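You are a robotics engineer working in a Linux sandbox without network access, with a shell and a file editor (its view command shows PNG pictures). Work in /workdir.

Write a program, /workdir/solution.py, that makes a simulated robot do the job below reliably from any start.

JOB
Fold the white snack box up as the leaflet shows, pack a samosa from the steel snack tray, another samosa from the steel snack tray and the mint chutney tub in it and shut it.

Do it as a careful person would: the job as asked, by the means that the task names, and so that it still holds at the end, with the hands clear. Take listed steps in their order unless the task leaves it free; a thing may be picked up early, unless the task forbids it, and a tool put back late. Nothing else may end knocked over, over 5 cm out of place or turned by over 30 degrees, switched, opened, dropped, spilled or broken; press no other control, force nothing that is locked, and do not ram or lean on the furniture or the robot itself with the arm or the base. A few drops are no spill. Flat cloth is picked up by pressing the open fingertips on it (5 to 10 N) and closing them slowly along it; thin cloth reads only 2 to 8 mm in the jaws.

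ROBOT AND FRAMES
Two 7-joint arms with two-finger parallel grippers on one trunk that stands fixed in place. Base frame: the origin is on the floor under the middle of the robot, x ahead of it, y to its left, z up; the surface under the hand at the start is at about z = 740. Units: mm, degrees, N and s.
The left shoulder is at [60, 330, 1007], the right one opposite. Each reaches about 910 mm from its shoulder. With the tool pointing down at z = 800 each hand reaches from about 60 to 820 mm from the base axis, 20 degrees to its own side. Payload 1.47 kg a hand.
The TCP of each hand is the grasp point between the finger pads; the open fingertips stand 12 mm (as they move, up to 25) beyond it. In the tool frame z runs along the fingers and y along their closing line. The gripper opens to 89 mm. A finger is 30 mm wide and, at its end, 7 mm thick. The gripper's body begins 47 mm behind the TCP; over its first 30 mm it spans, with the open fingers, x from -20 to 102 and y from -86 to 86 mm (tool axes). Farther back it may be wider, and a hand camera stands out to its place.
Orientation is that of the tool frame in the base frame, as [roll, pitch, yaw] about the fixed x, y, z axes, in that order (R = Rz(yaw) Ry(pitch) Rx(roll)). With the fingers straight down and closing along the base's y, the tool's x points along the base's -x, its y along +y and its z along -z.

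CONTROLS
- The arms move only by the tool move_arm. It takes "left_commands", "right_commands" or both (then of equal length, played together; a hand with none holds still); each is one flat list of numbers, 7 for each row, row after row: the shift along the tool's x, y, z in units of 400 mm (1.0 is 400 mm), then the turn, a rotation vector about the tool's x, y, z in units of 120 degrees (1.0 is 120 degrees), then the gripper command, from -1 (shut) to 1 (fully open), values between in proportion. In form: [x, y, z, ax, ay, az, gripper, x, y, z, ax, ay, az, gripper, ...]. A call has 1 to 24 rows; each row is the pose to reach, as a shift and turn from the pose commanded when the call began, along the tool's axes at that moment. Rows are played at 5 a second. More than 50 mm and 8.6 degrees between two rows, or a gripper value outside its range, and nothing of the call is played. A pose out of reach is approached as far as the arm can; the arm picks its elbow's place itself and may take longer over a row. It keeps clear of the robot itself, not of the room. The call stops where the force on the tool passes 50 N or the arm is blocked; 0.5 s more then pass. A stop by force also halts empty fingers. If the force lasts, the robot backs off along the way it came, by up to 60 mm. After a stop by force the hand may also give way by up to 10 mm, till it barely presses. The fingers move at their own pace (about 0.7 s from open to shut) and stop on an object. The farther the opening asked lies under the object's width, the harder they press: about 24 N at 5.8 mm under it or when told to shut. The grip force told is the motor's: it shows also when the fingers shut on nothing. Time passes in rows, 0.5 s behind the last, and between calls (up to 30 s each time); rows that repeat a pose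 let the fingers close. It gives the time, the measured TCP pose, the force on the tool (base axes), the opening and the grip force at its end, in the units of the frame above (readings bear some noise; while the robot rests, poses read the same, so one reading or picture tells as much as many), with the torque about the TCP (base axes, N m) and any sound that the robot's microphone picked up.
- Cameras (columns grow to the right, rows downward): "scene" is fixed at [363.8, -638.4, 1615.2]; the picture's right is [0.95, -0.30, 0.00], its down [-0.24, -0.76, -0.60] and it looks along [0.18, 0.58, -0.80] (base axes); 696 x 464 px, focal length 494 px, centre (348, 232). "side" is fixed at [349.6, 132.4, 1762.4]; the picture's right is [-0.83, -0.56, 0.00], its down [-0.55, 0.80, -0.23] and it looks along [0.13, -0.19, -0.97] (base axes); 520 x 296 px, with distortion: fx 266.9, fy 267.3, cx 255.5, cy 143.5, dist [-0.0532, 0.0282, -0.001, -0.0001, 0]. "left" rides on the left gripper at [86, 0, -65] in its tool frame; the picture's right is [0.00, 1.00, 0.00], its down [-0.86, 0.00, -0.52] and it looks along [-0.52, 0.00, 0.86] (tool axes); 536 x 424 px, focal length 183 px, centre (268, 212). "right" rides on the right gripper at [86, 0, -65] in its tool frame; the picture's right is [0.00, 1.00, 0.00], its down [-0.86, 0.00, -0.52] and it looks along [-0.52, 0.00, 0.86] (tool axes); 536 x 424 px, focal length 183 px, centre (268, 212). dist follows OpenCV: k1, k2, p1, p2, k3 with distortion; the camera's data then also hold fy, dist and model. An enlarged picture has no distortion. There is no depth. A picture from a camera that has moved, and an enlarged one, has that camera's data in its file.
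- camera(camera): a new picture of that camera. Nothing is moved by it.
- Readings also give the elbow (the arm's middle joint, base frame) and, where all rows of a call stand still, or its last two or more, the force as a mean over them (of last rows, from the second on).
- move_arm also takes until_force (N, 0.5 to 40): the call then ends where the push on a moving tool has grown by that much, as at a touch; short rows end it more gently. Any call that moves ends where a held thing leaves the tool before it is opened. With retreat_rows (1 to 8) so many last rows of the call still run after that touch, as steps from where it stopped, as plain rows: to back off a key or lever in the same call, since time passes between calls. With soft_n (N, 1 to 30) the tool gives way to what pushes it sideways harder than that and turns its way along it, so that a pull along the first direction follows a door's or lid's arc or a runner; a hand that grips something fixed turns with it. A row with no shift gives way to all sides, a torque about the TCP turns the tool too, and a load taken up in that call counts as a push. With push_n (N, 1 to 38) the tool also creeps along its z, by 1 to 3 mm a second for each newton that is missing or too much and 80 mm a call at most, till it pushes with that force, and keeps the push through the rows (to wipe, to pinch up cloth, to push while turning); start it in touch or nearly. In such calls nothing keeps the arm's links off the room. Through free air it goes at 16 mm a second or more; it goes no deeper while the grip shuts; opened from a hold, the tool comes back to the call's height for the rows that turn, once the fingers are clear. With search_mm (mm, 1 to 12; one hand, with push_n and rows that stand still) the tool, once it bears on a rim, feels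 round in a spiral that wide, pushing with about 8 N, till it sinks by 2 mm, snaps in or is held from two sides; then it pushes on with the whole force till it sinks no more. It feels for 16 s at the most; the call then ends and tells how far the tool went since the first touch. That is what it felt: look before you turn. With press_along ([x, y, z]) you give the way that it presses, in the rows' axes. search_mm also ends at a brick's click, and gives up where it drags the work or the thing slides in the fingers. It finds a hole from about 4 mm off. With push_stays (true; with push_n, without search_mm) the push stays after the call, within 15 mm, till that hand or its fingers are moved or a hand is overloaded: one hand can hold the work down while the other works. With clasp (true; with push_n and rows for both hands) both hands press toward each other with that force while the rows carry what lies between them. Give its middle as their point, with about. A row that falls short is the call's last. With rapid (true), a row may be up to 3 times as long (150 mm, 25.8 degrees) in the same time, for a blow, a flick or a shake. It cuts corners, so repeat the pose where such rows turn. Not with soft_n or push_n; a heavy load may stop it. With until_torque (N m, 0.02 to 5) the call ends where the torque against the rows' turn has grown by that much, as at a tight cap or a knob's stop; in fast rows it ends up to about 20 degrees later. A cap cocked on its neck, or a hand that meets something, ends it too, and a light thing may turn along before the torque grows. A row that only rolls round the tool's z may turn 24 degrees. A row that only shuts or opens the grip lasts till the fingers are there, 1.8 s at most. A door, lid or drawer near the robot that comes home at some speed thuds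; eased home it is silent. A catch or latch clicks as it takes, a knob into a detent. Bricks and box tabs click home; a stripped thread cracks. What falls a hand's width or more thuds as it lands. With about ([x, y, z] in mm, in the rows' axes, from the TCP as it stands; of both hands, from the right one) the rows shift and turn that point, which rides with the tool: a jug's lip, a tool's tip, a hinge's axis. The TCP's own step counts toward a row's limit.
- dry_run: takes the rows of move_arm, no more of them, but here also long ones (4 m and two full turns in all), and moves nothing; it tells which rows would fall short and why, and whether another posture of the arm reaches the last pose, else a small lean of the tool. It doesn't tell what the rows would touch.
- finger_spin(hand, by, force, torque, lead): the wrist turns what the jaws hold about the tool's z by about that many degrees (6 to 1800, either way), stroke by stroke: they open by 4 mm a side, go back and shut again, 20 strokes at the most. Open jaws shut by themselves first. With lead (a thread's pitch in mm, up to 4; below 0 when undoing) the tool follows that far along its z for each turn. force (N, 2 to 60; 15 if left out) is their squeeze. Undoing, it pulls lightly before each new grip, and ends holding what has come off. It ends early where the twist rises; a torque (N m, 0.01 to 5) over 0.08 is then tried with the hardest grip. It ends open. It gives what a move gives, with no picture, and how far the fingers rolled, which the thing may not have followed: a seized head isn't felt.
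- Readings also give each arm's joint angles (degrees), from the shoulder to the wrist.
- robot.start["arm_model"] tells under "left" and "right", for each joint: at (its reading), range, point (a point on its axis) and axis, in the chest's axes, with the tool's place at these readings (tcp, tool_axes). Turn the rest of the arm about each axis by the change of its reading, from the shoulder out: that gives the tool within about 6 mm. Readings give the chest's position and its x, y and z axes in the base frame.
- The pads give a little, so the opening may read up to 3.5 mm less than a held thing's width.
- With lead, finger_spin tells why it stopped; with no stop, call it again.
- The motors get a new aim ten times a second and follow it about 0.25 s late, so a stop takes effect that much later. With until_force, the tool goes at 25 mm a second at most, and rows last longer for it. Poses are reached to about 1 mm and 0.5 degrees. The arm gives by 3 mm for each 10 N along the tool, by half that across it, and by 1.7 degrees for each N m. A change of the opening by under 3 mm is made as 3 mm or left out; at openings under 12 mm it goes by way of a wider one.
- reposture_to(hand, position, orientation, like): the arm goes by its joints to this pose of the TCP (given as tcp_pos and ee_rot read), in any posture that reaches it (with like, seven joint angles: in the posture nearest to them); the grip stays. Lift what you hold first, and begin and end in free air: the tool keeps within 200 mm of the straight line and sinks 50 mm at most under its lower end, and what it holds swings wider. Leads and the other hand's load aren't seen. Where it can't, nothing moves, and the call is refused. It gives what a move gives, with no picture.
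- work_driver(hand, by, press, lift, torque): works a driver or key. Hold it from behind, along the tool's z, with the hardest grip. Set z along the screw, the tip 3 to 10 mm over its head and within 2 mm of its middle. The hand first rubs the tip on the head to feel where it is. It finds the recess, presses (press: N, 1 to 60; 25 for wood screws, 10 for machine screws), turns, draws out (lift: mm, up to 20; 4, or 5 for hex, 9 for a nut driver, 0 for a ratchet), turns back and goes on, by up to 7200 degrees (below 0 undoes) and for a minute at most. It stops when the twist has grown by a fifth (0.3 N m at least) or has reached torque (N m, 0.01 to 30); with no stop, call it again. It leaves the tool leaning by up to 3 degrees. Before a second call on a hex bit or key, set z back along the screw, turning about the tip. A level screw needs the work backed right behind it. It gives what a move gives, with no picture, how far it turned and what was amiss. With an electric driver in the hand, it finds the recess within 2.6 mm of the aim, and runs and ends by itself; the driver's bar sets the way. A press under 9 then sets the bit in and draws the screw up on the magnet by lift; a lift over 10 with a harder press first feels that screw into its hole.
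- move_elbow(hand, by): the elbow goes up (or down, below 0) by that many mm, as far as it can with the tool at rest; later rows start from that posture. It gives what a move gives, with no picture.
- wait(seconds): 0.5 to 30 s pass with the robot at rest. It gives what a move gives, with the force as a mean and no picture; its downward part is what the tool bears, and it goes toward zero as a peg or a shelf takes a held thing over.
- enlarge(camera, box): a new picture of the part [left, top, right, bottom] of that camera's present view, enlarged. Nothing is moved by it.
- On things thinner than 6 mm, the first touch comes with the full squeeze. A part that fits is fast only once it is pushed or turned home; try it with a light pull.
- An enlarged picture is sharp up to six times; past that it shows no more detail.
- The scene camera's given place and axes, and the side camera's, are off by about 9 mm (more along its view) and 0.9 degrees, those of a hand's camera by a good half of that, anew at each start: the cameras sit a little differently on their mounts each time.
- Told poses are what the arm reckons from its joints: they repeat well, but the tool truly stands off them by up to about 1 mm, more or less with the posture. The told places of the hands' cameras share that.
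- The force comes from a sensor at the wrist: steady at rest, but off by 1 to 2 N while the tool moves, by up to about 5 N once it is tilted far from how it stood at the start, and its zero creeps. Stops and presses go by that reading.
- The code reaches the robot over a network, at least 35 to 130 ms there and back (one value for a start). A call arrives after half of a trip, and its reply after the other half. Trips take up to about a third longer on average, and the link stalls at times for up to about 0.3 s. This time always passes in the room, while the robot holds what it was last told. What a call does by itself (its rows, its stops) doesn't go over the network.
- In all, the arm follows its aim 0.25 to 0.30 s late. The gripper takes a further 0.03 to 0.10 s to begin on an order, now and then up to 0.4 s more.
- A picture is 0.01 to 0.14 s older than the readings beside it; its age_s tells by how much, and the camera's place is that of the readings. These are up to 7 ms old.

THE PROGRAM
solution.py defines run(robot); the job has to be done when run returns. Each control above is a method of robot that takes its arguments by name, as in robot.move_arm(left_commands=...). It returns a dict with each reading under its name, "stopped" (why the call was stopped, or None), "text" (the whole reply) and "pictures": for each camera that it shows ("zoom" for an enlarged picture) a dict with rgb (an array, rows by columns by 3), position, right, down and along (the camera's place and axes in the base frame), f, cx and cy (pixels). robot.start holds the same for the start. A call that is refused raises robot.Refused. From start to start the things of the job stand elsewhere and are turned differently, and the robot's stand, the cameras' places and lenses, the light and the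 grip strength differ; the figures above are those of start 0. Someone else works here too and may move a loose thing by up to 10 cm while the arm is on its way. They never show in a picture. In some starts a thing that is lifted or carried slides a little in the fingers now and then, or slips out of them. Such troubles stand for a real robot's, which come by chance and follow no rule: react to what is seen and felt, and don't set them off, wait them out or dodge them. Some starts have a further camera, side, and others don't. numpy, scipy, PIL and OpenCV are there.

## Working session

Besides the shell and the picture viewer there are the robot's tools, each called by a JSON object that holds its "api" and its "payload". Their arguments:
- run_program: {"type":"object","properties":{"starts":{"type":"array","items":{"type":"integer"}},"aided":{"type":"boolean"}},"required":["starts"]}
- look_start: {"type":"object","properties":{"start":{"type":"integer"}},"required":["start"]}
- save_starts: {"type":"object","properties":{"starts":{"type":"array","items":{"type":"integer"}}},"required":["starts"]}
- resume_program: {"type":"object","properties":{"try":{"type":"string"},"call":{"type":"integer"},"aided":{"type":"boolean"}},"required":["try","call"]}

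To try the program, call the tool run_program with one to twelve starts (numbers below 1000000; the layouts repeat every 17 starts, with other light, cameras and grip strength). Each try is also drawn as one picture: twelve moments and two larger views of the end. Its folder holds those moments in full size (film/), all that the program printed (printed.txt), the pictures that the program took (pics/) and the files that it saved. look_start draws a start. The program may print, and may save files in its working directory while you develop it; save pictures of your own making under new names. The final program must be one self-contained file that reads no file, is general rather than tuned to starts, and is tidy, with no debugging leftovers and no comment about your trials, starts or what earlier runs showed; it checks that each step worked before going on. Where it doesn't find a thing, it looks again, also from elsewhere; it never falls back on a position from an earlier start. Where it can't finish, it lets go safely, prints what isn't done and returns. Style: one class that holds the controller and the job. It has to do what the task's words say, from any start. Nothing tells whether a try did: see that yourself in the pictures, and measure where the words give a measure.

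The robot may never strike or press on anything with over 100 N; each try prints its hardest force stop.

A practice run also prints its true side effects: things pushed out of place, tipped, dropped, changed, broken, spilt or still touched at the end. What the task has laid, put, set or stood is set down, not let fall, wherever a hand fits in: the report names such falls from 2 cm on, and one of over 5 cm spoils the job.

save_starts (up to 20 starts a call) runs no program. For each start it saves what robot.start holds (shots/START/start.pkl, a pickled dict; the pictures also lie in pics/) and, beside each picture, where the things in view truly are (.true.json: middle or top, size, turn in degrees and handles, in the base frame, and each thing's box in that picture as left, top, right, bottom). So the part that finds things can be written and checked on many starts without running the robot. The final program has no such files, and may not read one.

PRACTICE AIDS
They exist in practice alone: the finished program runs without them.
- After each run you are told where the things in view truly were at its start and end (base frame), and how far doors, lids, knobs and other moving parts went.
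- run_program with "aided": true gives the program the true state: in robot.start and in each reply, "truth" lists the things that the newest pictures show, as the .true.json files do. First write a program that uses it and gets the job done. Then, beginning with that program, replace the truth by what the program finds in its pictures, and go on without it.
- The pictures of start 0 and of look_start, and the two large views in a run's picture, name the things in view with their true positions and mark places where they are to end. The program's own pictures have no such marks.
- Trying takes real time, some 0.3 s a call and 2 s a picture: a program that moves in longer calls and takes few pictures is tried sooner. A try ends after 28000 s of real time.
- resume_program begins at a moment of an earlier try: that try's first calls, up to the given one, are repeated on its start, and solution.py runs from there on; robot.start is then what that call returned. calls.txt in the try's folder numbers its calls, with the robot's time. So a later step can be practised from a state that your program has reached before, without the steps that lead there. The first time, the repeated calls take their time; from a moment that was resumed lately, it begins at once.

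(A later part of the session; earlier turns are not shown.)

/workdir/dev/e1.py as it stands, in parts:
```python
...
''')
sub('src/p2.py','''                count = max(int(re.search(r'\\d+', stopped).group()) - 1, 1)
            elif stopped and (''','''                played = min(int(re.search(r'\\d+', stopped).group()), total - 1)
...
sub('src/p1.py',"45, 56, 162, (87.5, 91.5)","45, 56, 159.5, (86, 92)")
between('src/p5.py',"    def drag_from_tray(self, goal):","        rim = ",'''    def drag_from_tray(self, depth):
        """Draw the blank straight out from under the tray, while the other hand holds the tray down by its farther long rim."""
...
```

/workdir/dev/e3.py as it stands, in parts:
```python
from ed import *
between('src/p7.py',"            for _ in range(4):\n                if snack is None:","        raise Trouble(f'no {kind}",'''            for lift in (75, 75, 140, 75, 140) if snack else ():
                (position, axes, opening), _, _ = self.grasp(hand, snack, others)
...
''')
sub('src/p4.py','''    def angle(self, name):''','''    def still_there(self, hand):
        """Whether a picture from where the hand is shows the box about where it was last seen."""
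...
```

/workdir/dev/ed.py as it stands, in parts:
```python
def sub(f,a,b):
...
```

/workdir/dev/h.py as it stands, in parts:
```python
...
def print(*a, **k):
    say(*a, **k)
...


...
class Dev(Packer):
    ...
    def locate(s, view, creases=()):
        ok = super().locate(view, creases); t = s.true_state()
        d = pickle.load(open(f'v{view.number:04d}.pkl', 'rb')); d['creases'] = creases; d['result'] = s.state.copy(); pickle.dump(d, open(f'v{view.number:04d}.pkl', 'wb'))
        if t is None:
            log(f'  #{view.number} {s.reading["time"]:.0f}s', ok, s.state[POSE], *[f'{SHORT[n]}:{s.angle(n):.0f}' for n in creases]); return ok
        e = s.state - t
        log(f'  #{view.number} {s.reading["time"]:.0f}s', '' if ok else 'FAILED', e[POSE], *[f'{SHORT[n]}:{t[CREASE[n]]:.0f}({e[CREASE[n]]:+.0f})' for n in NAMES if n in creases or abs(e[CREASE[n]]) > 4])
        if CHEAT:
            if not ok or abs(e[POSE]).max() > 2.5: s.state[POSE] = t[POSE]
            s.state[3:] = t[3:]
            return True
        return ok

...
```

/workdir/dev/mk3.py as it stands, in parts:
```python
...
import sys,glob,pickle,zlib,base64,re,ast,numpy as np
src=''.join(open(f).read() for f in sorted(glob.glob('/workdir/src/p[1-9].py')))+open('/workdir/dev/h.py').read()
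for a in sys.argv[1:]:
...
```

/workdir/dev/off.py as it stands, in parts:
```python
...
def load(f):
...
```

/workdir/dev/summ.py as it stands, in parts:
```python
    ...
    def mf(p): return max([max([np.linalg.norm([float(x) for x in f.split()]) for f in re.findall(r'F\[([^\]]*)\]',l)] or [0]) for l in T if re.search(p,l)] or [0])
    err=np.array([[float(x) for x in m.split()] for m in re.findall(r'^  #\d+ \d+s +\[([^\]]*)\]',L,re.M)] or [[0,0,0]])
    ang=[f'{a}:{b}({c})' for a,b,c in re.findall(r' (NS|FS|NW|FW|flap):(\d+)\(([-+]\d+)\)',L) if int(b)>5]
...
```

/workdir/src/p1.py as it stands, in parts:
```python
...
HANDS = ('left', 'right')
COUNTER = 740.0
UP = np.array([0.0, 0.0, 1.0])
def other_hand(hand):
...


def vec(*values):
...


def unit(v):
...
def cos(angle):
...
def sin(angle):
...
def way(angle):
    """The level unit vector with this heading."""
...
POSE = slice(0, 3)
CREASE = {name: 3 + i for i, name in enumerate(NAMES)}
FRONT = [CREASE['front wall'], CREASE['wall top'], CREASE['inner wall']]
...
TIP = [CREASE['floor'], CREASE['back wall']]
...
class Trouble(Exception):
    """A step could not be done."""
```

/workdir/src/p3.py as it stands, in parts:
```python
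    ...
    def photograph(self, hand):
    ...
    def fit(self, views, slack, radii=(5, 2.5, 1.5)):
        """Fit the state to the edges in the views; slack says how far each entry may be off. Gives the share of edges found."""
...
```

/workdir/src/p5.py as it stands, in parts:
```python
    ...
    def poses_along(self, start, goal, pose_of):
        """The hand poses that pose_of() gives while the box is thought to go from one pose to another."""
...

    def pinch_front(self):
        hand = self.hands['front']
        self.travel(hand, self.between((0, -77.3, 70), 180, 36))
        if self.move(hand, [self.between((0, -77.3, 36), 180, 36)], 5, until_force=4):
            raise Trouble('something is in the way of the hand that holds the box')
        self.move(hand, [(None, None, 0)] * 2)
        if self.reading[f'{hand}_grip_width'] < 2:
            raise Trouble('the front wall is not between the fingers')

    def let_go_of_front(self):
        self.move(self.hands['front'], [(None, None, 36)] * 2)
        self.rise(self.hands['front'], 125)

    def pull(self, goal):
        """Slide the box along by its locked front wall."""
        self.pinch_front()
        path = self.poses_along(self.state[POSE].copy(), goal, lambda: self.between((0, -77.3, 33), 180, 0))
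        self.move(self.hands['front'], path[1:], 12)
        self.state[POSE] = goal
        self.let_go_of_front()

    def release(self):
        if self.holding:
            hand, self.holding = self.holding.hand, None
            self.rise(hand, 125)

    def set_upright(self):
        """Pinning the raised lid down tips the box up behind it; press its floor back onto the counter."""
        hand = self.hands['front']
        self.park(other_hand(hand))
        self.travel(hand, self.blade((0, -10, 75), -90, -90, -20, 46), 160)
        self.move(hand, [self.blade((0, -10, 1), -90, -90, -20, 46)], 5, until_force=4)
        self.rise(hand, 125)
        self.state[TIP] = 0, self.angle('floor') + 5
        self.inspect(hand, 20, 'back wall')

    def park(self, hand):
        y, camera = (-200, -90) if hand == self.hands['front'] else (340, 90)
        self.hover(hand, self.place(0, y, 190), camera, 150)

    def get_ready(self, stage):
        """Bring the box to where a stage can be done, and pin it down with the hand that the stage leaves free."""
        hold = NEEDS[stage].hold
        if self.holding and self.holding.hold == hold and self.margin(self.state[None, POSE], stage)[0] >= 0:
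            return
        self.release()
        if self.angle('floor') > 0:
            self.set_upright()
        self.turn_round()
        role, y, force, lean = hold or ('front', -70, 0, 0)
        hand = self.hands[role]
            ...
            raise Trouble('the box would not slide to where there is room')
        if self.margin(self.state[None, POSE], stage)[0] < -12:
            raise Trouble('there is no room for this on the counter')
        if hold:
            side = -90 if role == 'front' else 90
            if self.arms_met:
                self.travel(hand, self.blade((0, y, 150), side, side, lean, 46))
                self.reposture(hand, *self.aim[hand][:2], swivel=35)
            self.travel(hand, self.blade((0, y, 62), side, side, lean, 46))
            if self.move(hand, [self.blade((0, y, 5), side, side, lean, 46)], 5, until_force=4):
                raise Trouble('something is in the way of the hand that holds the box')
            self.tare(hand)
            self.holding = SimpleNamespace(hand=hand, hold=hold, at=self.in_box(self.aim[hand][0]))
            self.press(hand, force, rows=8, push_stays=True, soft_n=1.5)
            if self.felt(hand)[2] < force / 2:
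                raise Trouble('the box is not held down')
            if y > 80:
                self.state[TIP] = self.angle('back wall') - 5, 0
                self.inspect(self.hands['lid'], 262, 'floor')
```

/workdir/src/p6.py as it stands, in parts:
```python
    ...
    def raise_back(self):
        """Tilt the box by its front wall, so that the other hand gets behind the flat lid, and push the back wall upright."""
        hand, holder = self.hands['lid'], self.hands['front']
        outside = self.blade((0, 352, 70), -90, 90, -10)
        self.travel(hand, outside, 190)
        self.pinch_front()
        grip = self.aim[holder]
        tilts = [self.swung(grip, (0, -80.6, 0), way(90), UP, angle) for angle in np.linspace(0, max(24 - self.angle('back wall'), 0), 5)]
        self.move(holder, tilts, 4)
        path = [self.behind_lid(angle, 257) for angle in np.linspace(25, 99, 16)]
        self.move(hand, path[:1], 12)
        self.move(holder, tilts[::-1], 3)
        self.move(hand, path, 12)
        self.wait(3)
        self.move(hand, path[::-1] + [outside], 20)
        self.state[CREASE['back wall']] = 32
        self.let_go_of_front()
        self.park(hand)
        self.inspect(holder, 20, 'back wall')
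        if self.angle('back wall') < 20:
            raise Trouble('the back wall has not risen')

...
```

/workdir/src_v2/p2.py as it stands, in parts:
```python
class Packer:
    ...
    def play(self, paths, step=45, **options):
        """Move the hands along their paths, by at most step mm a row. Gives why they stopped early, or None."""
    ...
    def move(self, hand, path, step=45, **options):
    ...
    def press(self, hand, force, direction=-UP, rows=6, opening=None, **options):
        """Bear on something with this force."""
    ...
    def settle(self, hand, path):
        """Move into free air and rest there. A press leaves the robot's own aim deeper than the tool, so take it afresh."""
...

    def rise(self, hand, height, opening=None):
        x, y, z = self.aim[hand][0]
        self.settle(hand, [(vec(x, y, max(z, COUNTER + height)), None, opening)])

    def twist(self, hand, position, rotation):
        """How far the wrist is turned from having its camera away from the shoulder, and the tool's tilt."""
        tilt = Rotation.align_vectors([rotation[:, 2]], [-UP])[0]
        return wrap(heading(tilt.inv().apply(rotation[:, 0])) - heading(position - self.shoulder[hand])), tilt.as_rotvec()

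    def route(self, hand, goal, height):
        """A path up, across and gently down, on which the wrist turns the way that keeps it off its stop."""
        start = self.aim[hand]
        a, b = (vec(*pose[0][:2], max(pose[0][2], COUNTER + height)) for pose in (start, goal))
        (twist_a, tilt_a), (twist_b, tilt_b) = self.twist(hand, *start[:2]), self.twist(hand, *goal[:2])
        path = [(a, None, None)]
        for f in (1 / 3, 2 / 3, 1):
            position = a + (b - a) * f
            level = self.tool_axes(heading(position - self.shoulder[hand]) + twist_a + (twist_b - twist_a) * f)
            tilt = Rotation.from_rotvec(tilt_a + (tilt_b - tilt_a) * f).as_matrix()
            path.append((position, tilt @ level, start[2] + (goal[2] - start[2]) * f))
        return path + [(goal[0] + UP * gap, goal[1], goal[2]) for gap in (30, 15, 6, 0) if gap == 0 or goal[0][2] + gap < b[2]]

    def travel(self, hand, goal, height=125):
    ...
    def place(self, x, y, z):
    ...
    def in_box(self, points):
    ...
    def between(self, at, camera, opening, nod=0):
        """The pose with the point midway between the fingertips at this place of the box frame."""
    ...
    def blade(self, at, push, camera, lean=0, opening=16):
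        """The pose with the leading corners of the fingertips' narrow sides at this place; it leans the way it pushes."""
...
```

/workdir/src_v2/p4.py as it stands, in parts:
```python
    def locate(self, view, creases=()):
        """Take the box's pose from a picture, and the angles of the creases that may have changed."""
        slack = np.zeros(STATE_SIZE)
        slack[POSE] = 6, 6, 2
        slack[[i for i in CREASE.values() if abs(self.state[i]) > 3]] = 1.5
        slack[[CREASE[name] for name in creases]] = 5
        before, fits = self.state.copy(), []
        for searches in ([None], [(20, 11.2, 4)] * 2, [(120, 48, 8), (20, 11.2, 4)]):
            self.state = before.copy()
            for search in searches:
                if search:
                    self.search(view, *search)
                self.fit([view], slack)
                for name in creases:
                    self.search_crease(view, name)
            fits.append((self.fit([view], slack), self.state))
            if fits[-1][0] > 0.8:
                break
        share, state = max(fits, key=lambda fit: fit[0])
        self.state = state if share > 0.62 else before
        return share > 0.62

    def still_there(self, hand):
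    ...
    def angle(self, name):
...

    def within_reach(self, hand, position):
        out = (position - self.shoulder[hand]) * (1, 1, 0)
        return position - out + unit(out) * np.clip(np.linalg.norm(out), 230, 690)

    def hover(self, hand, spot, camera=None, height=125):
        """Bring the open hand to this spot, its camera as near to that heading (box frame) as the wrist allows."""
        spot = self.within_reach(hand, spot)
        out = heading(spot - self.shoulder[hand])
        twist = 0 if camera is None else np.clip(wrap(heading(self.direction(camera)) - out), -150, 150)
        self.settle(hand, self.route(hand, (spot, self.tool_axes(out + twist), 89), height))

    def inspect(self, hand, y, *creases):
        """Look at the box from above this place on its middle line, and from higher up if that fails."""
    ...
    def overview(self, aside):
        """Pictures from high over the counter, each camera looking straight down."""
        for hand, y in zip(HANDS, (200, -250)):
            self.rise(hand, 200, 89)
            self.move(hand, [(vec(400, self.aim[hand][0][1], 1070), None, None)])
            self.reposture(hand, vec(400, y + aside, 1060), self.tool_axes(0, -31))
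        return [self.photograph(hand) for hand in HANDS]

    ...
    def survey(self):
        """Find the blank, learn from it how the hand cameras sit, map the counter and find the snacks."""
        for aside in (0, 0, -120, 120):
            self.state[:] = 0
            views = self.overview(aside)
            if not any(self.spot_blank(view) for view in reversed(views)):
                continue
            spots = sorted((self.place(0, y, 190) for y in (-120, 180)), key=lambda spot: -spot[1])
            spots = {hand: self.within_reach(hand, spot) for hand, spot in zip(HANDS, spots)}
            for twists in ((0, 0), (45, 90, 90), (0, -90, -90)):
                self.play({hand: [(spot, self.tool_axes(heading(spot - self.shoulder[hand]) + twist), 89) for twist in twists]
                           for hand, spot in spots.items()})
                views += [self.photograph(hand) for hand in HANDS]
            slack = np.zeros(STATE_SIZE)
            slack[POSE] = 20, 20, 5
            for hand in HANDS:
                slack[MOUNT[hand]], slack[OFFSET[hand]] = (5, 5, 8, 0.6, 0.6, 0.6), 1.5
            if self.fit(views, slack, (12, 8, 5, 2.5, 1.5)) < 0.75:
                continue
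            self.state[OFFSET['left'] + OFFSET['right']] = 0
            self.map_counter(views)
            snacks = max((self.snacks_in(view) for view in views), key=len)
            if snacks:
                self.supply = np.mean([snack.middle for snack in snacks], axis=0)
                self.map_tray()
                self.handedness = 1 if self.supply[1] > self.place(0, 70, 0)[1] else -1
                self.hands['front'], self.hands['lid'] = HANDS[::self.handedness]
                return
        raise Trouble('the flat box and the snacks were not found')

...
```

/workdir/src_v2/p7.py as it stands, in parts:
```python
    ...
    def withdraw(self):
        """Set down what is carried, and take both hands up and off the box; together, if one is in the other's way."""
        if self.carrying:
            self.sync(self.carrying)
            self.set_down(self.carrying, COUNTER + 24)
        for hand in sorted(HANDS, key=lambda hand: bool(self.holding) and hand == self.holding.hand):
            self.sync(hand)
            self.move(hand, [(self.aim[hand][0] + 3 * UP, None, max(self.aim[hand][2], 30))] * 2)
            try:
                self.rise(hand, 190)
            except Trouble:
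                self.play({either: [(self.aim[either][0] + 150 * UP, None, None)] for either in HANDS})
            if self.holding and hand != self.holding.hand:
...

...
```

```bash
cd /workdir; python3 - <<'E'
import pickle,numpy as np
np.set_printoptions(precision=1,suppress=True)
s=pickle.load(open('shots/0/start.pkl','rb'))
for h in('left','right'):
    m=s['arm_model'][h]; P=np.array(m['point']); print(h,P,m['range'],m['tcp'],m['at'])
    print(np.linalg.norm(np.diff(P,axis=0),axis=1), np.array(m['axis']))
E
grep -h "stretched" runs/092_*/trace.txt | wc -l; grep -h "stretched" runs/092_*/trace.txt runs/07[034]_*/trace.txt | awk '{print $3}' | sort | uniq -c
for d in runs/092_*; do grep -h 'get_ready>press' $d/trace.txt | grep -o 'F\[[^]]*\]' | awk '{printf "%s ", $NF}'; echo; done
```

```text
left [[ 60.  330.    0. ]
 [ 60.  330.    0. ]
 [ 14.2 440.2 267.6]
 [ 61.8 423.7 282.5]
 [384.  286.1 305.6]
 [384.  286.1 305.6]
 [451.9 251.7 208.7]] [[-175.0, 175.0], [-116.0, 118.0], [-175.0, 175.0], [-3.0, 181.0], [-175.0, 175.0], [-95.0, 178.0], [-175.0, 175.0]] [451.9, 251.6, 58.9] [67.44, -24.03, -45.75, 116.09, -17.14, 81.55, -153.33]
[  0.  293.   52.5 351.1   0.  123.2] [[ 0.   0.  -1. ]
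 [ 0.9  0.4  0. ]
 [ 0.2 -0.4 -0.9]
 [ 0.4  0.9 -0.3]
 [-0.9  0.4  0.1]
 [ 0.5  0.9 -0. ]
 [-0.   0.   1. ]]
right [[  60.  -330.     0. ]
 [  60.  -330.     0. ]
 [  44.7 -447.9  267.8]
 [  88.7 -422.7  281.4]
 [ 372.7 -217.1  260.4]
 [ 372.7 -217.1  260.4]
 [ 430.8 -168.3  163.4]] [[-175.0, 175.0], [-116.0, 118.0], [-175.0, 175.0], [-3.0, 181.0], [-175.0, 175.0], [-95.0, 178.0], [-175.0, 175.0]] [430.8, -168.3, 13.6] [82.61, -23.93, -50.38, 122.16, -18.92, 74.51, -140.06]
[  0.  293.   52.5 351.2   0.  123.2] [[ 0.   0.   1. ]
 [-1.   0.1  0. ]
 [-0.1 -0.4  0.9]
 [-0.5  0.8  0.3]
 [ 0.7  0.6 -0.3]
 [-0.6  0.8  0. ]
 [-0.  -0.  -1. ]]
8
      2 get_ready>inspect>hover>settle
      2 get_ready>set_upright>travel
      2 withdraw
      2 withdraw>rise>settle
24.3] 24.9] 28.1] 
22.2] 23.5] 27.3] 
22.3] 23.8] 23.5] 27.3] 
23.2] 23.9] 27.5] 
22.6] 22.7] 26.9] 
23.4] 23.6] 2.1] 
23.2] 23.3] 27.3] 
23.7] 21.8] 26.8] 
22.8] 19.3] 28.5] 
22.8] ] 23.4] 27.1] 
22.9] 24.1] 26.9] 
22.3] 22.6] 28.3] 
```

```bash
cd /workdir; python3 - <<'E'
import sys; sys.path.insert(0,'dev')
from ed import *
between('src/p2.py',"    def rise(self, hand, height","    def twist(",'''    def within_reach(self, hand, position, fingers=-UP, least=0):
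        """The nearest place at the same height that the arm reaches, with the fingers pointing this way."""
        wrist = position - 247 * fingers - self.shoulder[hand]
        out = wrist * (1, 1, 0)
        return position - out + unit(out) * np.clip(np.linalg.norm(out), least, 66 + np.sqrt(644 ** 2 - wrist[2] ** 2))

    def way_up(self, hand, height):
        """A path straight up to this height over the counter, that bends in where the arm is too short for that."""
        (x, y, z), axes, _ = self.aim[hand]
        levels = np.linspace(z, max(z, COUNTER + height), 3)[1:]
        return [(self.within_reach(hand, vec(x, y, level), axes[:, 2]), None, None) for level in levels]

    def rise(self, hand, height):
        self.settle(hand, self.way_up(hand, height))

''')
sub('src/p2.py',"        path = [(a, None, None)]\n","        path = self.way_up(hand, height)\n")
sub('src/p2.py',"""            tilt = Rotation.from_rotvec(tilt_a + (tilt_b - tilt_a) * f).as_matrix()
            path.append((position, tilt @ level, start[2] + (goal[2] - start[2]) * f))
        return path + [(goal[0] + UP * gap, goal[1], goal[2]) for gap in (30, 15, 6, 0) if gap == 0 or goal[0][2] + gap < b[2]]
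""","""            axes = Rotation.from_rotvec(tilt_a + (tilt_b - tilt_a) * f).as_matrix() @ level
            path.append((self.within_reach(hand, position, axes[:, 2]), axes, start[2] + (goal[2] - start[2]) * f))
        return path + [(goal[0] + UP * gap, *goal[1:]) for gap in (30, 15, 6, 0) if gap == 0 or goal[0][2] + gap < b[2]]
""")
between('src/p3.py',"    def within_reach(self, hand, position):","    def hover","")
sub('src/p3.py',"spot = self.within_reach(hand, spot)","spot = self.within_reach(hand, spot, least=230)")
sub('src/p4.py',"{hand: self.within_reach(hand, spot) for","{hand: self.within_reach(hand, spot, least=230) for")
sub('src/p4.py',"""            self.rise(hand, 200, 89)
            self.move(hand, [(vec(400, self.aim[hand][0][1], 1070), None, None)])""","""            self.rise(hand, 200)
            self.move(hand, [(vec(400, self.aim[hand][0][1], 1070), None, 89)])""")
sub('src/p3.py','''and the angles of the creases that may have changed."""''','''and the angles of the creases that may have changed. Gives the fit's share, or 0."""''')
sub('src/p3.py',"        return share > 0.62\n","        return share * (share > 0.62)\n")
between('src/p5.py',"    def set_upright(self):","    def park(",'''    def set_upright(self):
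        """Pinning the raised lid down has tipped the box up behind it; press it back onto the counter by its front wall."""
        hand = self.hands['front']
        self.park(other_hand(hand))
        for _ in range(3):
            tilt = self.angle('floor')
            path = [self.between((0, 79.6 - 157 * cos(a) + 57 * sin(a), 1 + 157 * sin(a) + 57 * cos(a)), -90, 16)
                    for a in np.linspace(tilt + 8, 0, 6)]
            self.travel(hand, path[0], 170)
            self.move(hand, path, 5, until_force=4)
            self.hover(hand, self.place(0, 0, 190), -90, 190)
            view, known, fits = self.photograph(hand), self.state, []
            for angles in ((0, tilt + 5), (tilt, 0)):
                self.state = known.copy()
                self.state[TIP] = angles
                fits.append((self.locate(view), self.state))
                if fits[-1][0] > 0.8:
                    break
            self.state = max(fits, key=lambda fit: fit[0])[1]
            if self.angle('floor') == 0:
                return
        raise Trouble('the box would not stand on its floor again')

''')
sub('src/p5.py',"""            self.travel(hand, self.blade((0, y, 62), side, side, lean, 46))
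""","""            self.travel(hand, self.blade((0, y, 62), side, side, lean, 46))
            if y > 80:
                self.state[TIP] = self.angle('back wall') - 5, 0
""")
sub('src/p5.py',"""                self.state[TIP] = self.angle('back wall') - 5, 0
                self.inspect(self.hands['lid'], 262, 'floor')""","""                self.inspect(self.hands['lid'], 262, 'floor')""")
sub('src/p5.py',"            self.press(hand, force, rows=8, push_stays=True, soft_n=1.5)\n","            for part in (0.35, 1):\n                self.press(hand, part * force, rows=8, push_stays=True, soft_n=1.5)\n")
sub('src/p7.py',"self.play({either: [(self.aim[either][0] + 150 * UP, None, None)] for either in HANDS})","self.play({either: self.way_up(either, self.aim[either][0][2] - COUNTER + 150) for either in HANDS})")
sub('dev/h.py',"            return True\n        return ok","            return True\n        return ok")
sub('dev/h.py',"'' if ok else 'FAILED', e[POSE]","f'{ok:.2f}' if ok else 'FAILED', e[POSE]")
sub('dev/summ.py',r"'^  #\d+ \d+s +\[([^\]]*)\]'",r"'^  #\d+ \d+s [ .\d]+\[([^\]]*)\]'")
E
grep -n "rise(hand, .*, " src/*.py; python3 dev/summ.py '092_*' | cut -c1-330; python3 dev/mk3.py
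```

```text
src/p4.py:63:            self.rise(hand, 200, 89)
start112 drags 2 pull 0 pry 6 bends 0 ears 4 lock 3 picks 3 looks 5 Fswing 3 FAILED 0 maxerr [1.  1.7 0.6] heard ['click, click '] NS:90(-0) FS:91(+0) flap:86(-2) FW:96(+0) NW:96(-0) NW:96(+9) flap:87(-4)
start136 drags 5 pull 0 pry 6 bends 0 ears 4 lock 3 picks 0 looks 0 Fswing 0 FAILED 0 maxerr [1.2 1.8 0.3] heard ['click, click '] NS:92(-0) FS:91(+0) flap:85(-2) FW:96(+0) NW:95(+0)
start137 drags 8 pull 0 pry 7 bends 1 ears 4 lock 3 picks 3 looks 3 Fswing 3 FAILED 0 maxerr [2.6 1.7 0.6] heard ['click, click '] NS:91(+0) FS:92(-0) flap:87(-2) FW:99(+0) FW:95(+1) NW:96(+1)
start138 drags 3 pull 0 pry 6 bends 1 ears 4 lock 3 picks 3 looks 3 Fswing 2 FAILED 0 maxerr [4.5 3.9 1. ] heard ['click, click '] NS:90(-1) FS:92(+1) FS:88(+1) flap:86(-2) FW:96(+1) NW:96(+0) NS:89(+7)
start140 drags 2 pull 0 pry 8 bends 0 ears 4 lock 3 picks 3 looks 3 Fswing 1 FAILED 0 maxerr [8.7 7.6 0.5] heard ['click, click '] NS:91(+0) FS:92(+0) flap:85(-2) FW:96(-0) NW:96(+0) NS:90(-13) FW:96(-6) flap:88(-6)
start141 drags 13 pull 0 pry 4 bends 0 ears 4 lock 3 picks 0 looks 0 Fswing 0 FAILED 2 maxerr [1.  2.2 0.4] heard ['click, click '] NS:91(-0) FS:92(+0)
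start142 drags 2 pull 0 pry 6 bends 0 ears 4 lock 3 picks 3 looks 3 Fswing 2 FAILED 0 maxerr [5.2 5.7 0.6] heard ['click, click '] NS:92(+0) FS:90(-2) flap:85(-3) FW:95(+1) NW:96(+0) NS:90(-6) FS:91(-4) NW:96(-4) NW:96(-4) flap:88(-9) NW:96(-4)
start145 drags 6 pull 0 pry 6 bends 1 ears 4 lock 3 picks 0 looks 0 Fswing 0 FAILED 0 maxerr [1.8 2.1 0.6] heard ['click, click '] NS:92(+0) NS:89(+1) FS:91(-1) flap:86(-2) FW:95(+1) NW:96(+1)
start146 drags 4 pull 0 pry 7 bends 0 ears 4 lock 3 picks 3 looks 4 Fswing 3 FAILED 0 maxerr [1.1 4.2 0.6] heard ['click, click '] NS:90(+0) FS:90(+1) flap:84(-2) FW:97(+1) NW:96(+1) flap:88(-5)
start147 drags 6 pull 0 pry 7 bends 1 ears 4 lock 3 picks 3 looks 4 Fswing 3 FAILED 0 maxerr [4.1 2.2 0.7] heard ['click, click '] NS:89(+0) FS:92(+0) FS:89(+0) flap:85(-2) FW:96(+0) NW:95(+0) flap:88(-4)
start150 drags 2 pull 0 pry 6 bends 1 ears 4 lock 3 picks 3 looks 4 Fswing 5 FAILED 0 maxerr [2.9 3.3 0.8] heard ['click, click '] NS:89(-0) FS:91(+1) FS:88(+1) flap:85(-3) FW:95(+2) NW:96(+1) FW:95(-5) FW:95(-5) FW:95(-5) FW:95(-5) FW:95(-5) FW:95(-4) FW:95(-5) FW:95(-4) FW:95(-4) flap:87(-5) FW:95(-4)
start151 drags 2 pull 0 pry 6 bends 1 ears 4 lock 3 picks 3 looks 3 Fswing 3 FAILED 0 maxerr [1.4 2.4 0.6] heard ['click, click '] NS:91(+0) FS:92(+0) FS:89(+0) flap:86(-2) FW:96(-0) NW:96(+0)Traceback (most recent call last):
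  File "<stdin>", line 27, in <module>
  File "/workdir/dev/ed.py", line 4, in between
    f='/workdir/'+f; s=open(f).read(); assert s.count(a)==1,(f,a,s.count(a)); i=s.index(a); j=s.index(z,i+len(a)) if z else len(s); open(f,'w').write(s[:i]+b+s[j:])
                                              ^^^^^^^^^^^^^
AssertionError: ('/workdir/src/p3.py', '    def within_reach(self, hand, position):', 0)
```

```bash
cd /workdir; grep -n "def within_reach\|def hover\|def locate\|def overview\|def still_there" src/*.py; python3 - <<'E'
import sys; sys.path.insert(0,'dev')
from ed import *
between('src/p4.py',"    def within_reach(self, hand, position):","    def hover","")
sub('src/p4.py',"spot = self.within_reach(hand, spot)\n","spot = self.within_reach(hand, spot, least=230)\n")
sub('src/p4.py',"{hand: self.within_reach(hand, spot) for","{hand: self.within_reach(hand, spot, least=230) for")
sub('src/p4.py',"""            self.rise(hand, 200, 89)
            self.move(hand, [(vec(400, self.aim[hand][0][1], 1070), None, None)])""","""            self.rise(hand, 200)
            self.move(hand, [(vec(400, self.aim[hand][0][1], 1070), None, 89)])""")
sub('src/p3.py','''and the angles of the creases that may have changed."""''','''and the angles of the creases that may have changed. Gives the fit's share, or 0."""''')
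sub('src/p3.py',"        return share > 0.62\n","        return share * (share > 0.62)\n")
between('src/p5.py',"    def set_upright(self):","    def park(",'''    def set_upright(self):
        """Pinning the raised lid down has tipped the box up behind it; press it back onto the counter by its front wall."""
        hand = self.hands['front']
        self.park(other_hand(hand))
        for _ in range(3):
            tilt = self.angle('floor')
            path = [self.between((0, 79.6 - 157 * cos(a) + 57 * sin(a), 1 + 157 * sin(a) + 57 * cos(a)), -90, 16)
                    for a in np.linspace(tilt + 8, 0, 6)]
            self.travel(hand, path[0], 170)
            self.move(hand, path, 5, until_force=4)
            self.hover(hand, self.place(0, 0, 190), -90, 190)
            view, known, fits = self.photograph(hand), self.state, []
            for angles in ((0, tilt + 5), (tilt, 0)):
                self.state = known.copy()
                self.state[TIP] = angles
                fits.append((self.locate(view), self.state))
                if fits[-1][0] > 0.8:
                    break
            self.state = max(fits, key=lambda fit: fit[0])[1]
            if self.angle('floor') == 0:
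                return
        raise Trouble('the box would not stand on its floor again')

''')
sub('src/p5.py',"""            self.travel(hand, self.blade((0, y, 62), side, side, lean, 46))
""","""            self.travel(hand, self.blade((0, y, 62), side, side, lean, 46))
            if y > 80:
                self.state[TIP] = self.angle('back wall') - 5, 0
""")
sub('src/p5.py',"""                self.state[TIP] = self.angle('back wall') - 5, 0
                self.inspect(self.hands['lid'], 262, 'floor')""","""                self.inspect(self.hands['lid'], 262, 'floor')""")
sub('src/p5.py',"            self.press(hand, force, rows=8, push_stays=True, soft_n=1.5)\n","            for part in (0.35, 1):\n                self.press(hand, part * force, rows=8, push_stays=True, soft_n=1.5)\n")
sub('src/p7.py',"self.play({either: [(self.aim[either][0] + 150 * UP, None, None)] for either in HANDS})","self.play({either: self.way_up(either, self.aim[either][0][2] - COUNTER + 150) for either in HANDS})")
sub('dev/h.py',"'' if ok else 'FAILED', e[POSE]","f'{ok:.2f}' if ok else 'FAILED', e[POSE]")
sub('dev/summ.py',r"'^  #\d+ \d+s +\[([^\]]*)\]'",r"'^  #\d+ \d+s [ .\d]+\[([^\]]*)\]'")
E
for s in 140 142 138; do echo $s; sed -n '/== back wall/,$p' runs/092_start$s/log.txt | cut -c1-110 | grep -v '^==' | tr '\n' ';' ; echo; done; head -8 runs/092_start140/log.txt | cut -c1-150; head -6 runs/092_start142/log.txt| cut -c1-150
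```

```text
src/p2.py:114:    def within_reach(self, hand, position, fingers=-UP, least=0):
src/p4.py:2:    def locate(self, view, creases=()):
src/p4.py:24:    def still_there(self, hand):
src/p4.py:34:    def within_reach(self, hand, position):
src/p4.py:38:    def hover(self, hand, spot, camera=None, height=125):
src/p4.py:60:    def overview(self, aside):
140
  #168 372s  [ 0.1  1.1 -0.1] NFE:90(-5);  #185 416s  [0.  1.  0.1] back:32(-1) NFE:90(-5);  #188 420s  [0.4 1.1 0. ] NFE:90(-5);  #193 430s  [1.6 0.2 0. ] F:28(-1) NFE:90(-5);  #195 432s  [ 1.7  0.  -0. ] flap:1(-1) NFE:90(-5);  #210 467s  [ 2.1  0.7 -0.2] flap:85(-2) NFE:90(-5);  #212 469s  [ 1.6  0.7 -0.1] NFE:90(-5) FW:0(-1);  #236 522s  [ 2.2  0.3 -0.2] NFE:90(-5) FW:96(-0);  #238 525s  [ 1.5  0.2 -0. ] NW:0(+0) NFE:90(-5);  #260 575s  [ 1.2  0.6 -0. ] NW:96(+0) NFE:90(-5);  #268 592s  [-1.  -0.9  0.1] top:88(-18) back:30(-1) NFE:90(-5);  #271 596s  [-0.8  1.   0. ] top:88(-18) NBE:88(-5) NFE:90(-4);  #274 604s  [-2.3  1.4 -0.1] top:88(-11) back:30(-6) NBE:88(-4) NFE:90(-4);  #293 634s  [ 8.7  7.6 -0.2] front:90(+8) top:88(-11) NS:90(-13) NBE:88(-4);  #297 646s  [-2.   1.6 -0.1] top:88(-11) back:30(-6) NFE:90(-4);  #308 666s  [-1.3  2.6 -0. ] top:88(-7) back:30(-9) NFE:90(-4);  #312 677s  [-1.9  1.6 -0.2] top:88(-10) back:30(-6) NFE:90(-4);  #335 710s  [ 0.7  0.5 -0.3] top:88(-9) NFE:90(-4);  #339 721s  [-1.7  0.2 -0.1] front:90(+5) top:88(-49) back:30(-5) NFE:90(-4);  #342 730s  [-0.3  0.4  0.1] top:88(-51) NFE:90(-5) FFE:90(-4);  #344 732s  [-0.1  0.2  0.2] top:88(-51) NFE:90(-8) FW:96(-6) FFE:90(-8);  #367 792s  [-0.6  1.   0.4] front:90(+7) top:88(-94) inn:92(-6) flap:88(-6) NFE:90(-5) FFE:90(-4);The box is folded, packed and shut.;END 796.8 || front:90 top:88 inn:92 back:88 lid:92 flap:88 NS:90 NW:96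 NBE:90 NFE:90 FS:90 FW:95 FBE:90 FFE:90;
142
  #170 358s  [-0.3  1.3  0.3] top:88(+6) NFE:90(-5) FFE:90(-5);  #187 401s  [-0.7  0.6  0.6] top:87(+8) back:32(-1) NFE:90(-5) FFE:90(-5);  #190 405s  [-0.7  0.1  0.6] top:87(+8) NFE:90(-5) FFE:90(-5);  #195 414s  [ 0.3  0.5 -0.3] F:28(-2) top:87(+8) NFE:90(-5) FFE:90(-5);  #197 417s  [-0.1  0.4 -0.3] top:87(+8) flap:1(-1) NFE:90(-5) FFE:90(-5);  #213 450s  [ 0.3  1.2 -0.3] top:87(+8) flap:85(-3) NFE:90(-5) FFE:90(-5);  #215 452s  [ 0.1  1.2 -0.4] top:87(+8) NFE:90(-5) FW:0(-1) FFE:90(-5);  #230 488s  [-0.1  1.1  0.6] top:87(+8) NFE:90(-5) FW:95(+1) FFE:90(-5);  #232 491s  [0.1 1.3 0.6] top:87(+8) NW:0(-1) NFE:90(-5) FFE:90(-5);  #247 527s  [1.  2.4 0.4] top:87(+8) NW:96(+0) NFE:90(-5) FFE:90(-5);  #255 541s  [-0.2  0.1  0.4] top:87(+8) back:31(-1) NFE:90(-6) FFE:90(-5);  #258 545s  [-0.7  1.   0.5] top:87(+8) NFE:90(-6);  #261 552s  [-2.2  0.8  0.4] top:87(-6) back:31(-5) NFE:90(-6);  #276 578s  [5.2 5.7 0.4] front:90(+5) top:87(-8) NS:90(-6) NFE:90(-4) FS:91(-4) FBE:88(-13);  #280 589s  [-2.   0.2  0.4] top:87(-7) back:31(-5) NFE:90(-6);  #293 610s  [-1.3  1.3  0.5] top:87(-6) back:31(-8) NFE:90(-6);  #297 620s  [-1.9  0.7  0.4] top:87(-7) back:31(-6) NFE:90(-6);  #320 656s  [0.3 0.5 0.4] top:87(-8) NFE:90(-6);  #324 666s  [-1.9  1.4 -0.1] top:87(-7) back:31(-6) NFE:90(-6);  #327 673s  [-0.4  0.7  0.1] top:87(-6) NW:96(-4) NFE:90(-5);  #329 676s  [-0.3  0.4  0.1] top:87(+5) NW:96(-4) NFE:90(-8) FFE:90(-7);  #352 733s  [-0.4  0.9  0.3] front:90(+6) top:86(+26) inn:93(-21) flap:88(-9) NW:96(-4);The box is folded, packed and shut.;END 737.5 || front:90 top:86 inn:93 back:88 lid:92 flap:88 NS:90 NW:96 NBE:90 NFE:90 FS:90 FW:95 FBE:90 FFE:90;
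138
  #183 400s  [-0.2  0.6  0.4];  #200 443s  [-0.2  0.4 -0.3] back:33(-1);  #203 447s  [-0.8  0.3 -0.3];  #208 457s  [ 1.4  0.6 -0.1] F:27(-1);  #210 460s  [ 1.5  0.6 -0.2] flap:1(-2);  #225 493s  [ 1.4  1.  -0.1] flap:86(-2);  #227 495s  [ 1.4  0.9 -0.1] FW:0(-1);  #243 534s  [ 0.3  1.9 -0.2] FW:96(+1);  #245 536s  [ 0.4  1.6 -0.2] NW:0(-1);  #260 573s  [ 0.7  1.6 -0.1] NW:96(+0);  #268 588s  [-0.9 -0.8  0.6] back:29(-1);  #271 592s  [-0.   0.3  0.6] FFE:90(-5);  #274 600s  [-0.9  1.1  0.5] top:88(-6) back:29(-4) FFE:90(-5);  #291 627s  [-4.5  0.6  1. ] top:88(-6) NS:89(+7) FFE:90(-5);  #295 636s  [-2.   0.7  0.5] top:88(-6) back:29(-5) FFE:90(-5);  #306 656s  [-1.4  1.4  0.6] top:88(-7) back:29(-5) FFE:90(-6);  #310 666s  [-1.1  1.3  0.5] top:88(-6) back:29(-5) FFE:90(-5);  #333 698s  [-1.1  1.7  0.8] top:88(-8) NBE:89(-4) FFE:90(-5);  #337 708s  [-1.1  1.  -0.1] top:88(-6) back:29(-5) FFE:90(-5);  #340 716s  [ 0.3  0.6 -0.1] top:88(-5);  #342 718s  [ 0.1 -0.5 -0.2] FFE:90(-8);  #365 777s  [-0.5  3.9  0.2] front:90(+10) top:88(+21) inn:91(-7);The box is folded, packed and shut.;END 781.9 || front:90 top:88 inn:91 back:88 lid:92 flap:88 NS:89 NW:96 NBE:90 NFE:90 FS:90 FW:95 FBE:90 FFE:90;
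== sides call 17 t 27 ||  @408,-214,185
  #21 40s  [-0.4  1.4  0.4]
  move by [ 0. 32. -4.] [14. 22. 28. 28. 28. 20. 20. 18. 45. 71.]
  #32 67s  [-0.3  1.9 -0.4]
  #37 78s  [ 0.6 -0.7 -0.5] NS:0(+1) NBE:0(+0) NFE:0(+2)
  #54 121s  [ 0.4 -0.3 -0.5] NS:91(+0) NBE:-23(-1) NFE:-23(+1)
  #56 124s  [ 0.1 -0.2 -0.4] FS:0(+0) FBE:0(-0) FFE:0(+0)
  #78 174s  [ 1.5 -0.8 -0.2] FS:92(+0) FBE:-22(-1) FFE:-22(+3)
== sides call 17 t 25 ||  @595,-82,186
  #21 37s  [-0.   1.2 -0.3]
  move by [-72. -16.   0.] [ 14.  72.  19.  72.  72.  14.  14.  14.  29. 100.]
  #32 63s  [-0.2  1.7  0. ]
  #37 75s  [ 0.6 -0.5  0.1] NS:0(+1) NBE:0(-1) NFE:0(+2)
  #55 117s  [0.4 0.  0.3] NS:92(+0) NBE:-25(-0) NFE:-25(+7)Traceback (most recent call last):
  File "<stdin>", line 9, in <module>
  File "/workdir/dev/ed.py", line 2, in sub
    f='/workdir/'+f; s=open(f).read(); assert s.count(a)==1,(f,a,s.count(a)); open(f,'w').write(s.replace(a,b))
                                              ^^^^^^^^^^^^^
AssertionError: ('/workdir/src/p3.py', 'and the angles of the creases that may have changed."""', 0)
```

```bash
cd /workdir; python3 - <<'E'
import sys; sys.path.insert(0,'dev')
from ed import *
sub('src/p4.py','''and the angles of the creases that may have changed."""''','''and the angles of the creases that may have changed. Gives the fit's share, or 0."""''')
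sub('src/p4.py',"        return share > 0.62\n","        return share * (share > 0.62)\n")
sub('src/p4.py',"        slack[[CREASE[name] for name in creases]] = 5\n","        slack[FRONT] *= self.angle('front wall') < 80\n        slack[[CREASE[name] for name in creases]] = 5\n")
between('src/p5.py',"    def set_upright(self):","    def park(",'''    def set_upright(self):
        """Pinning the raised lid down has tipped the box up behind it; press it back onto the counter by its front wall."""
        hand = self.hands['front']
        self.park(other_hand(hand))
        for _ in range(3):
            tilt = self.angle('floor')
            path = [self.between((0, 79.6 - 157 * cos(a) + 57 * sin(a), 1 + 157 * sin(a) + 57 * cos(a)), -90, 16)
                    for a in np.linspace(tilt + 8, 0, 6)]
            self.travel(hand, path[0], 170)
            self.move(hand, path, 5, until_force=4)
            self.hover(hand, self.place(0, 0, 190), -90, 190)
            view, known, fits = self.photograph(hand), self.state, []
            for angles in ((0, tilt + 5), (tilt, 0)):
                self.state = known.copy()
                self.state[TIP] = angles
                fits.append((self.locate(view), self.state))
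                if fits[-1][0] > 0.8:
                    break
            self.state = max(fits, key=lambda fit: fit[0])[1]
            if self.angle('floor') == 0:
                return
        raise Trouble('the box would not stand on its floor again')

''')
sub('src/p5.py',"""            self.travel(hand, self.blade((0, y, 62), side, side, lean, 46))
""","""            self.travel(hand, self.blade((0, y, 62), side, side, lean, 46))
            if y > 80:
                self.state[TIP] = self.angle('back wall') - 5, 0
""")
sub('src/p5.py',"""                self.state[TIP] = self.angle('back wall') - 5, 0
                self.inspect(self.hands['lid'], 262, 'floor')""","""                self.inspect(self.hands['lid'], 262, 'floor')""")
sub('src/p5.py',"            self.press(hand, force, rows=8, push_stays=True, soft_n=1.5)\n","            for part in (0.35, 1):\n                self.press(hand, part * force, rows=8, push_stays=True, soft_n=1.5)\n")
sub('src/p7.py',"self.play({either: [(self.aim[either][0] + 150 * UP, None, None)] for either in HANDS})","self.play({either: self.way_up(either, self.aim[either][0][2] - COUNTER + 150) for either in HANDS})")
sub('dev/h.py',"'' if ok else 'FAILED', e[POSE]","f'{ok:.2f}' if ok else 'FAILED', e[POSE]")
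sub('dev/summ.py',r"'^  #\d+ \d+s +\[([^\]]*)\]'",r"'^  #\d+ \d+s [ .\d]+\[([^\]]*)\]'")
E
sed -n '/def set_upright/,$p' src/p5.py; grep -n "rise(hand, .*, " src/*.py; grep -n "self.locate" src/*.py | cut -c1-170
```

```text
    def set_upright(self):
        """Pinning the raised lid down has tipped the box up behind it; press it back onto the counter by its front wall."""
        hand = self.hands['front']
        self.park(other_hand(hand))
        for _ in range(3):
            tilt = self.angle('floor')
            path = [self.between((0, 79.6 - 157 * cos(a) + 57 * sin(a), 1 + 157 * sin(a) + 57 * cos(a)), -90, 16)
                    for a in np.linspace(tilt + 8, 0, 6)]
            self.travel(hand, path[0], 170)
            self.move(hand, path, 5, until_force=4)
            self.hover(hand, self.place(0, 0, 190), -90, 190)
            view, known, fits = self.photograph(hand), self.state, []
            for angles in ((0, tilt + 5), (tilt, 0)):
                self.state = known.copy()
                self.state[TIP] = angles
                fits.append((self.locate(view), self.state))
                if fits[-1][0] > 0.8:
                    break
            self.state = max(fits, key=lambda fit: fit[0])[1]
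            if self.angle('floor') == 0:
                return
        raise Trouble('the box would not stand on its floor again')

    def park(self, hand):
        y, camera = (-200, -90) if hand == self.hands['front'] else (340, 90)
        self.hover(hand, self.place(0, y, 190), camera, 150)

    def get_ready(self, stage):
        """Bring the box to where a stage can be done, and pin it down with the hand that the stage leaves free."""
        hold = NEEDS[stage].hold
        if self.holding and self.holding.hold == hold and self.margin(self.state[None, POSE], stage)[0] >= 0:
            return
        self.release()
        if self.angle('floor') > 0:
            self.set_upright()
        self.turn_round()
        role, y, force, lean = hold or ('front', -70, 0, 0)
        hand = self.hands[role]
        for _ in range(6):
            self.park(other_hand(hand))
            self.inspect(hand, y + (-30 if role == 'front' else 30))
            under_tray = -self.room(self.to_tray, self.state[None, POSE], NEEDS[stage].card)[0]
            if stage == 'sides' and under_tray > 4:
                self.drag_from_tray(under_tray)
            elif (goal := self.better_pose(stage)) is None:
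                break
            elif self.angle('front wall') > 80:
                self.pull(goal)
            else:
                self.drag(goal)
        else:
            raise Trouble('the box would not slide to where there is room')
        if self.margin(self.state[None, POSE], stage)[0] < -12:
            raise Trouble('there is no room for this on the counter')
        if hold:
            side = -90 if role == 'front' else 90
            if self.arms_met:
                self.travel(hand, self.blade((0, y, 150), side, side, lean, 46))
                self.reposture(hand, *self.aim[hand][:2], swivel=35)
            self.travel(hand, self.blade((0, y, 62), side, side, lean, 46))
            if y > 80:
                self.state[TIP] = self.angle('back wall') - 5, 0
            if self.move(hand, [self.blade((0, y, 5), side, side, lean, 46)], 5, until_force=4):
                raise Trouble('something is in the way of the hand that holds the box')
            self.tare(hand)
            self.holding = SimpleNamespace(hand=hand, hold=hold, at=self.in_box(self.aim[hand][0]))
            for part in (0.35, 1):
                self.press(hand, part * force, rows=8, push_stays=True, soft_n=1.5)
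            if self.felt(hand)[2] < force / 2:
                raise Trouble('the box is not held down')
            if y > 80:
                self.inspect(self.hands['lid'], 262, 'floor')
src/p4.py:28:        in_place = self.locate(self.photograph(hand)) and np.linalg.norm((self.state - known)[POSE] * (1, 1, 2)) < 15
src/p4.py:47:            if self.locate(view, creases):
src/p5.py:174:                fits.append((self.locate(view), self.state))
src/p6.py:271:            if not self.locate(view) or self.search_crease(view, 'lid') < 45 or self.state[LID].sum() < 160:
src/p7.py:102:            if not self.locate(self.photograph(hand)):
src/p7.py:114:            if not self.locate(view):
```

```bash
cd /workdir; python3 - <<'E'
import sys; sys.path.insert(0,'dev')
from ed import *
between('src/p5.py',"    def pinch_front(self):","    def release(self):",'''    def pinch_front(self):
        """Hold the box by the middle of its locked front wall."""
        hand = self.hands['front']
        self.travel(hand, self.between((0, -77.3, 70), 180, 36))
        if self.move(hand, [self.between((0, -77.3, 36), 180, 36)], 5, until_force=4):
            raise Trouble('something is in the way of the hand that holds the box')
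        self.holding = SimpleNamespace(hand=hand, hold=None, at=self.in_box(self.aim[hand][0]))
        self.move(hand, [(None, None, 0)] * 2)
        if self.reading[f'{hand}_grip_width'] < 2:
            raise Trouble('the front wall is not between the fingers')

    def pull(self, goal):
        """Slide the box along by its front wall."""
        self.pinch_front()
        path = self.poses_along(self.state[POSE].copy(), goal, lambda: self.between((0, -77.3, 33), 180, 0))
        self.move(self.hands['front'], path[1:], 12)
        self.state[POSE] = goal
        self.release()

''')
sub('src/p5.py',"""            hand, self.holding = self.holding.hand, None
            self.rise(hand, 125)""","""            hand, self.holding = self.holding.hand, None
            if self.aim[hand][2] < 36:
                self.move(hand, [(None, None, 36)] * 2)
            self.rise(hand, 125)""")
sub('src/p6.py',"""        outside = self.blade((0, 352, 70), -90, 90, -10)
        self.travel(hand, outside, 190)
        self.pinch_front()
        grip = self.aim[holder]
""","""        self.pinch_front()
        self.inspect(hand, 262)
        grip, outside = self.aim[holder], self.blade((0, 352, 70), -90, 90, -10)
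        self.travel(hand, outside, 190)
""")
sub('src/p6.py',"self.let_go_of_front()","self.release()")
E
python3 dev/mk3.py
```

```text
(no output)
```

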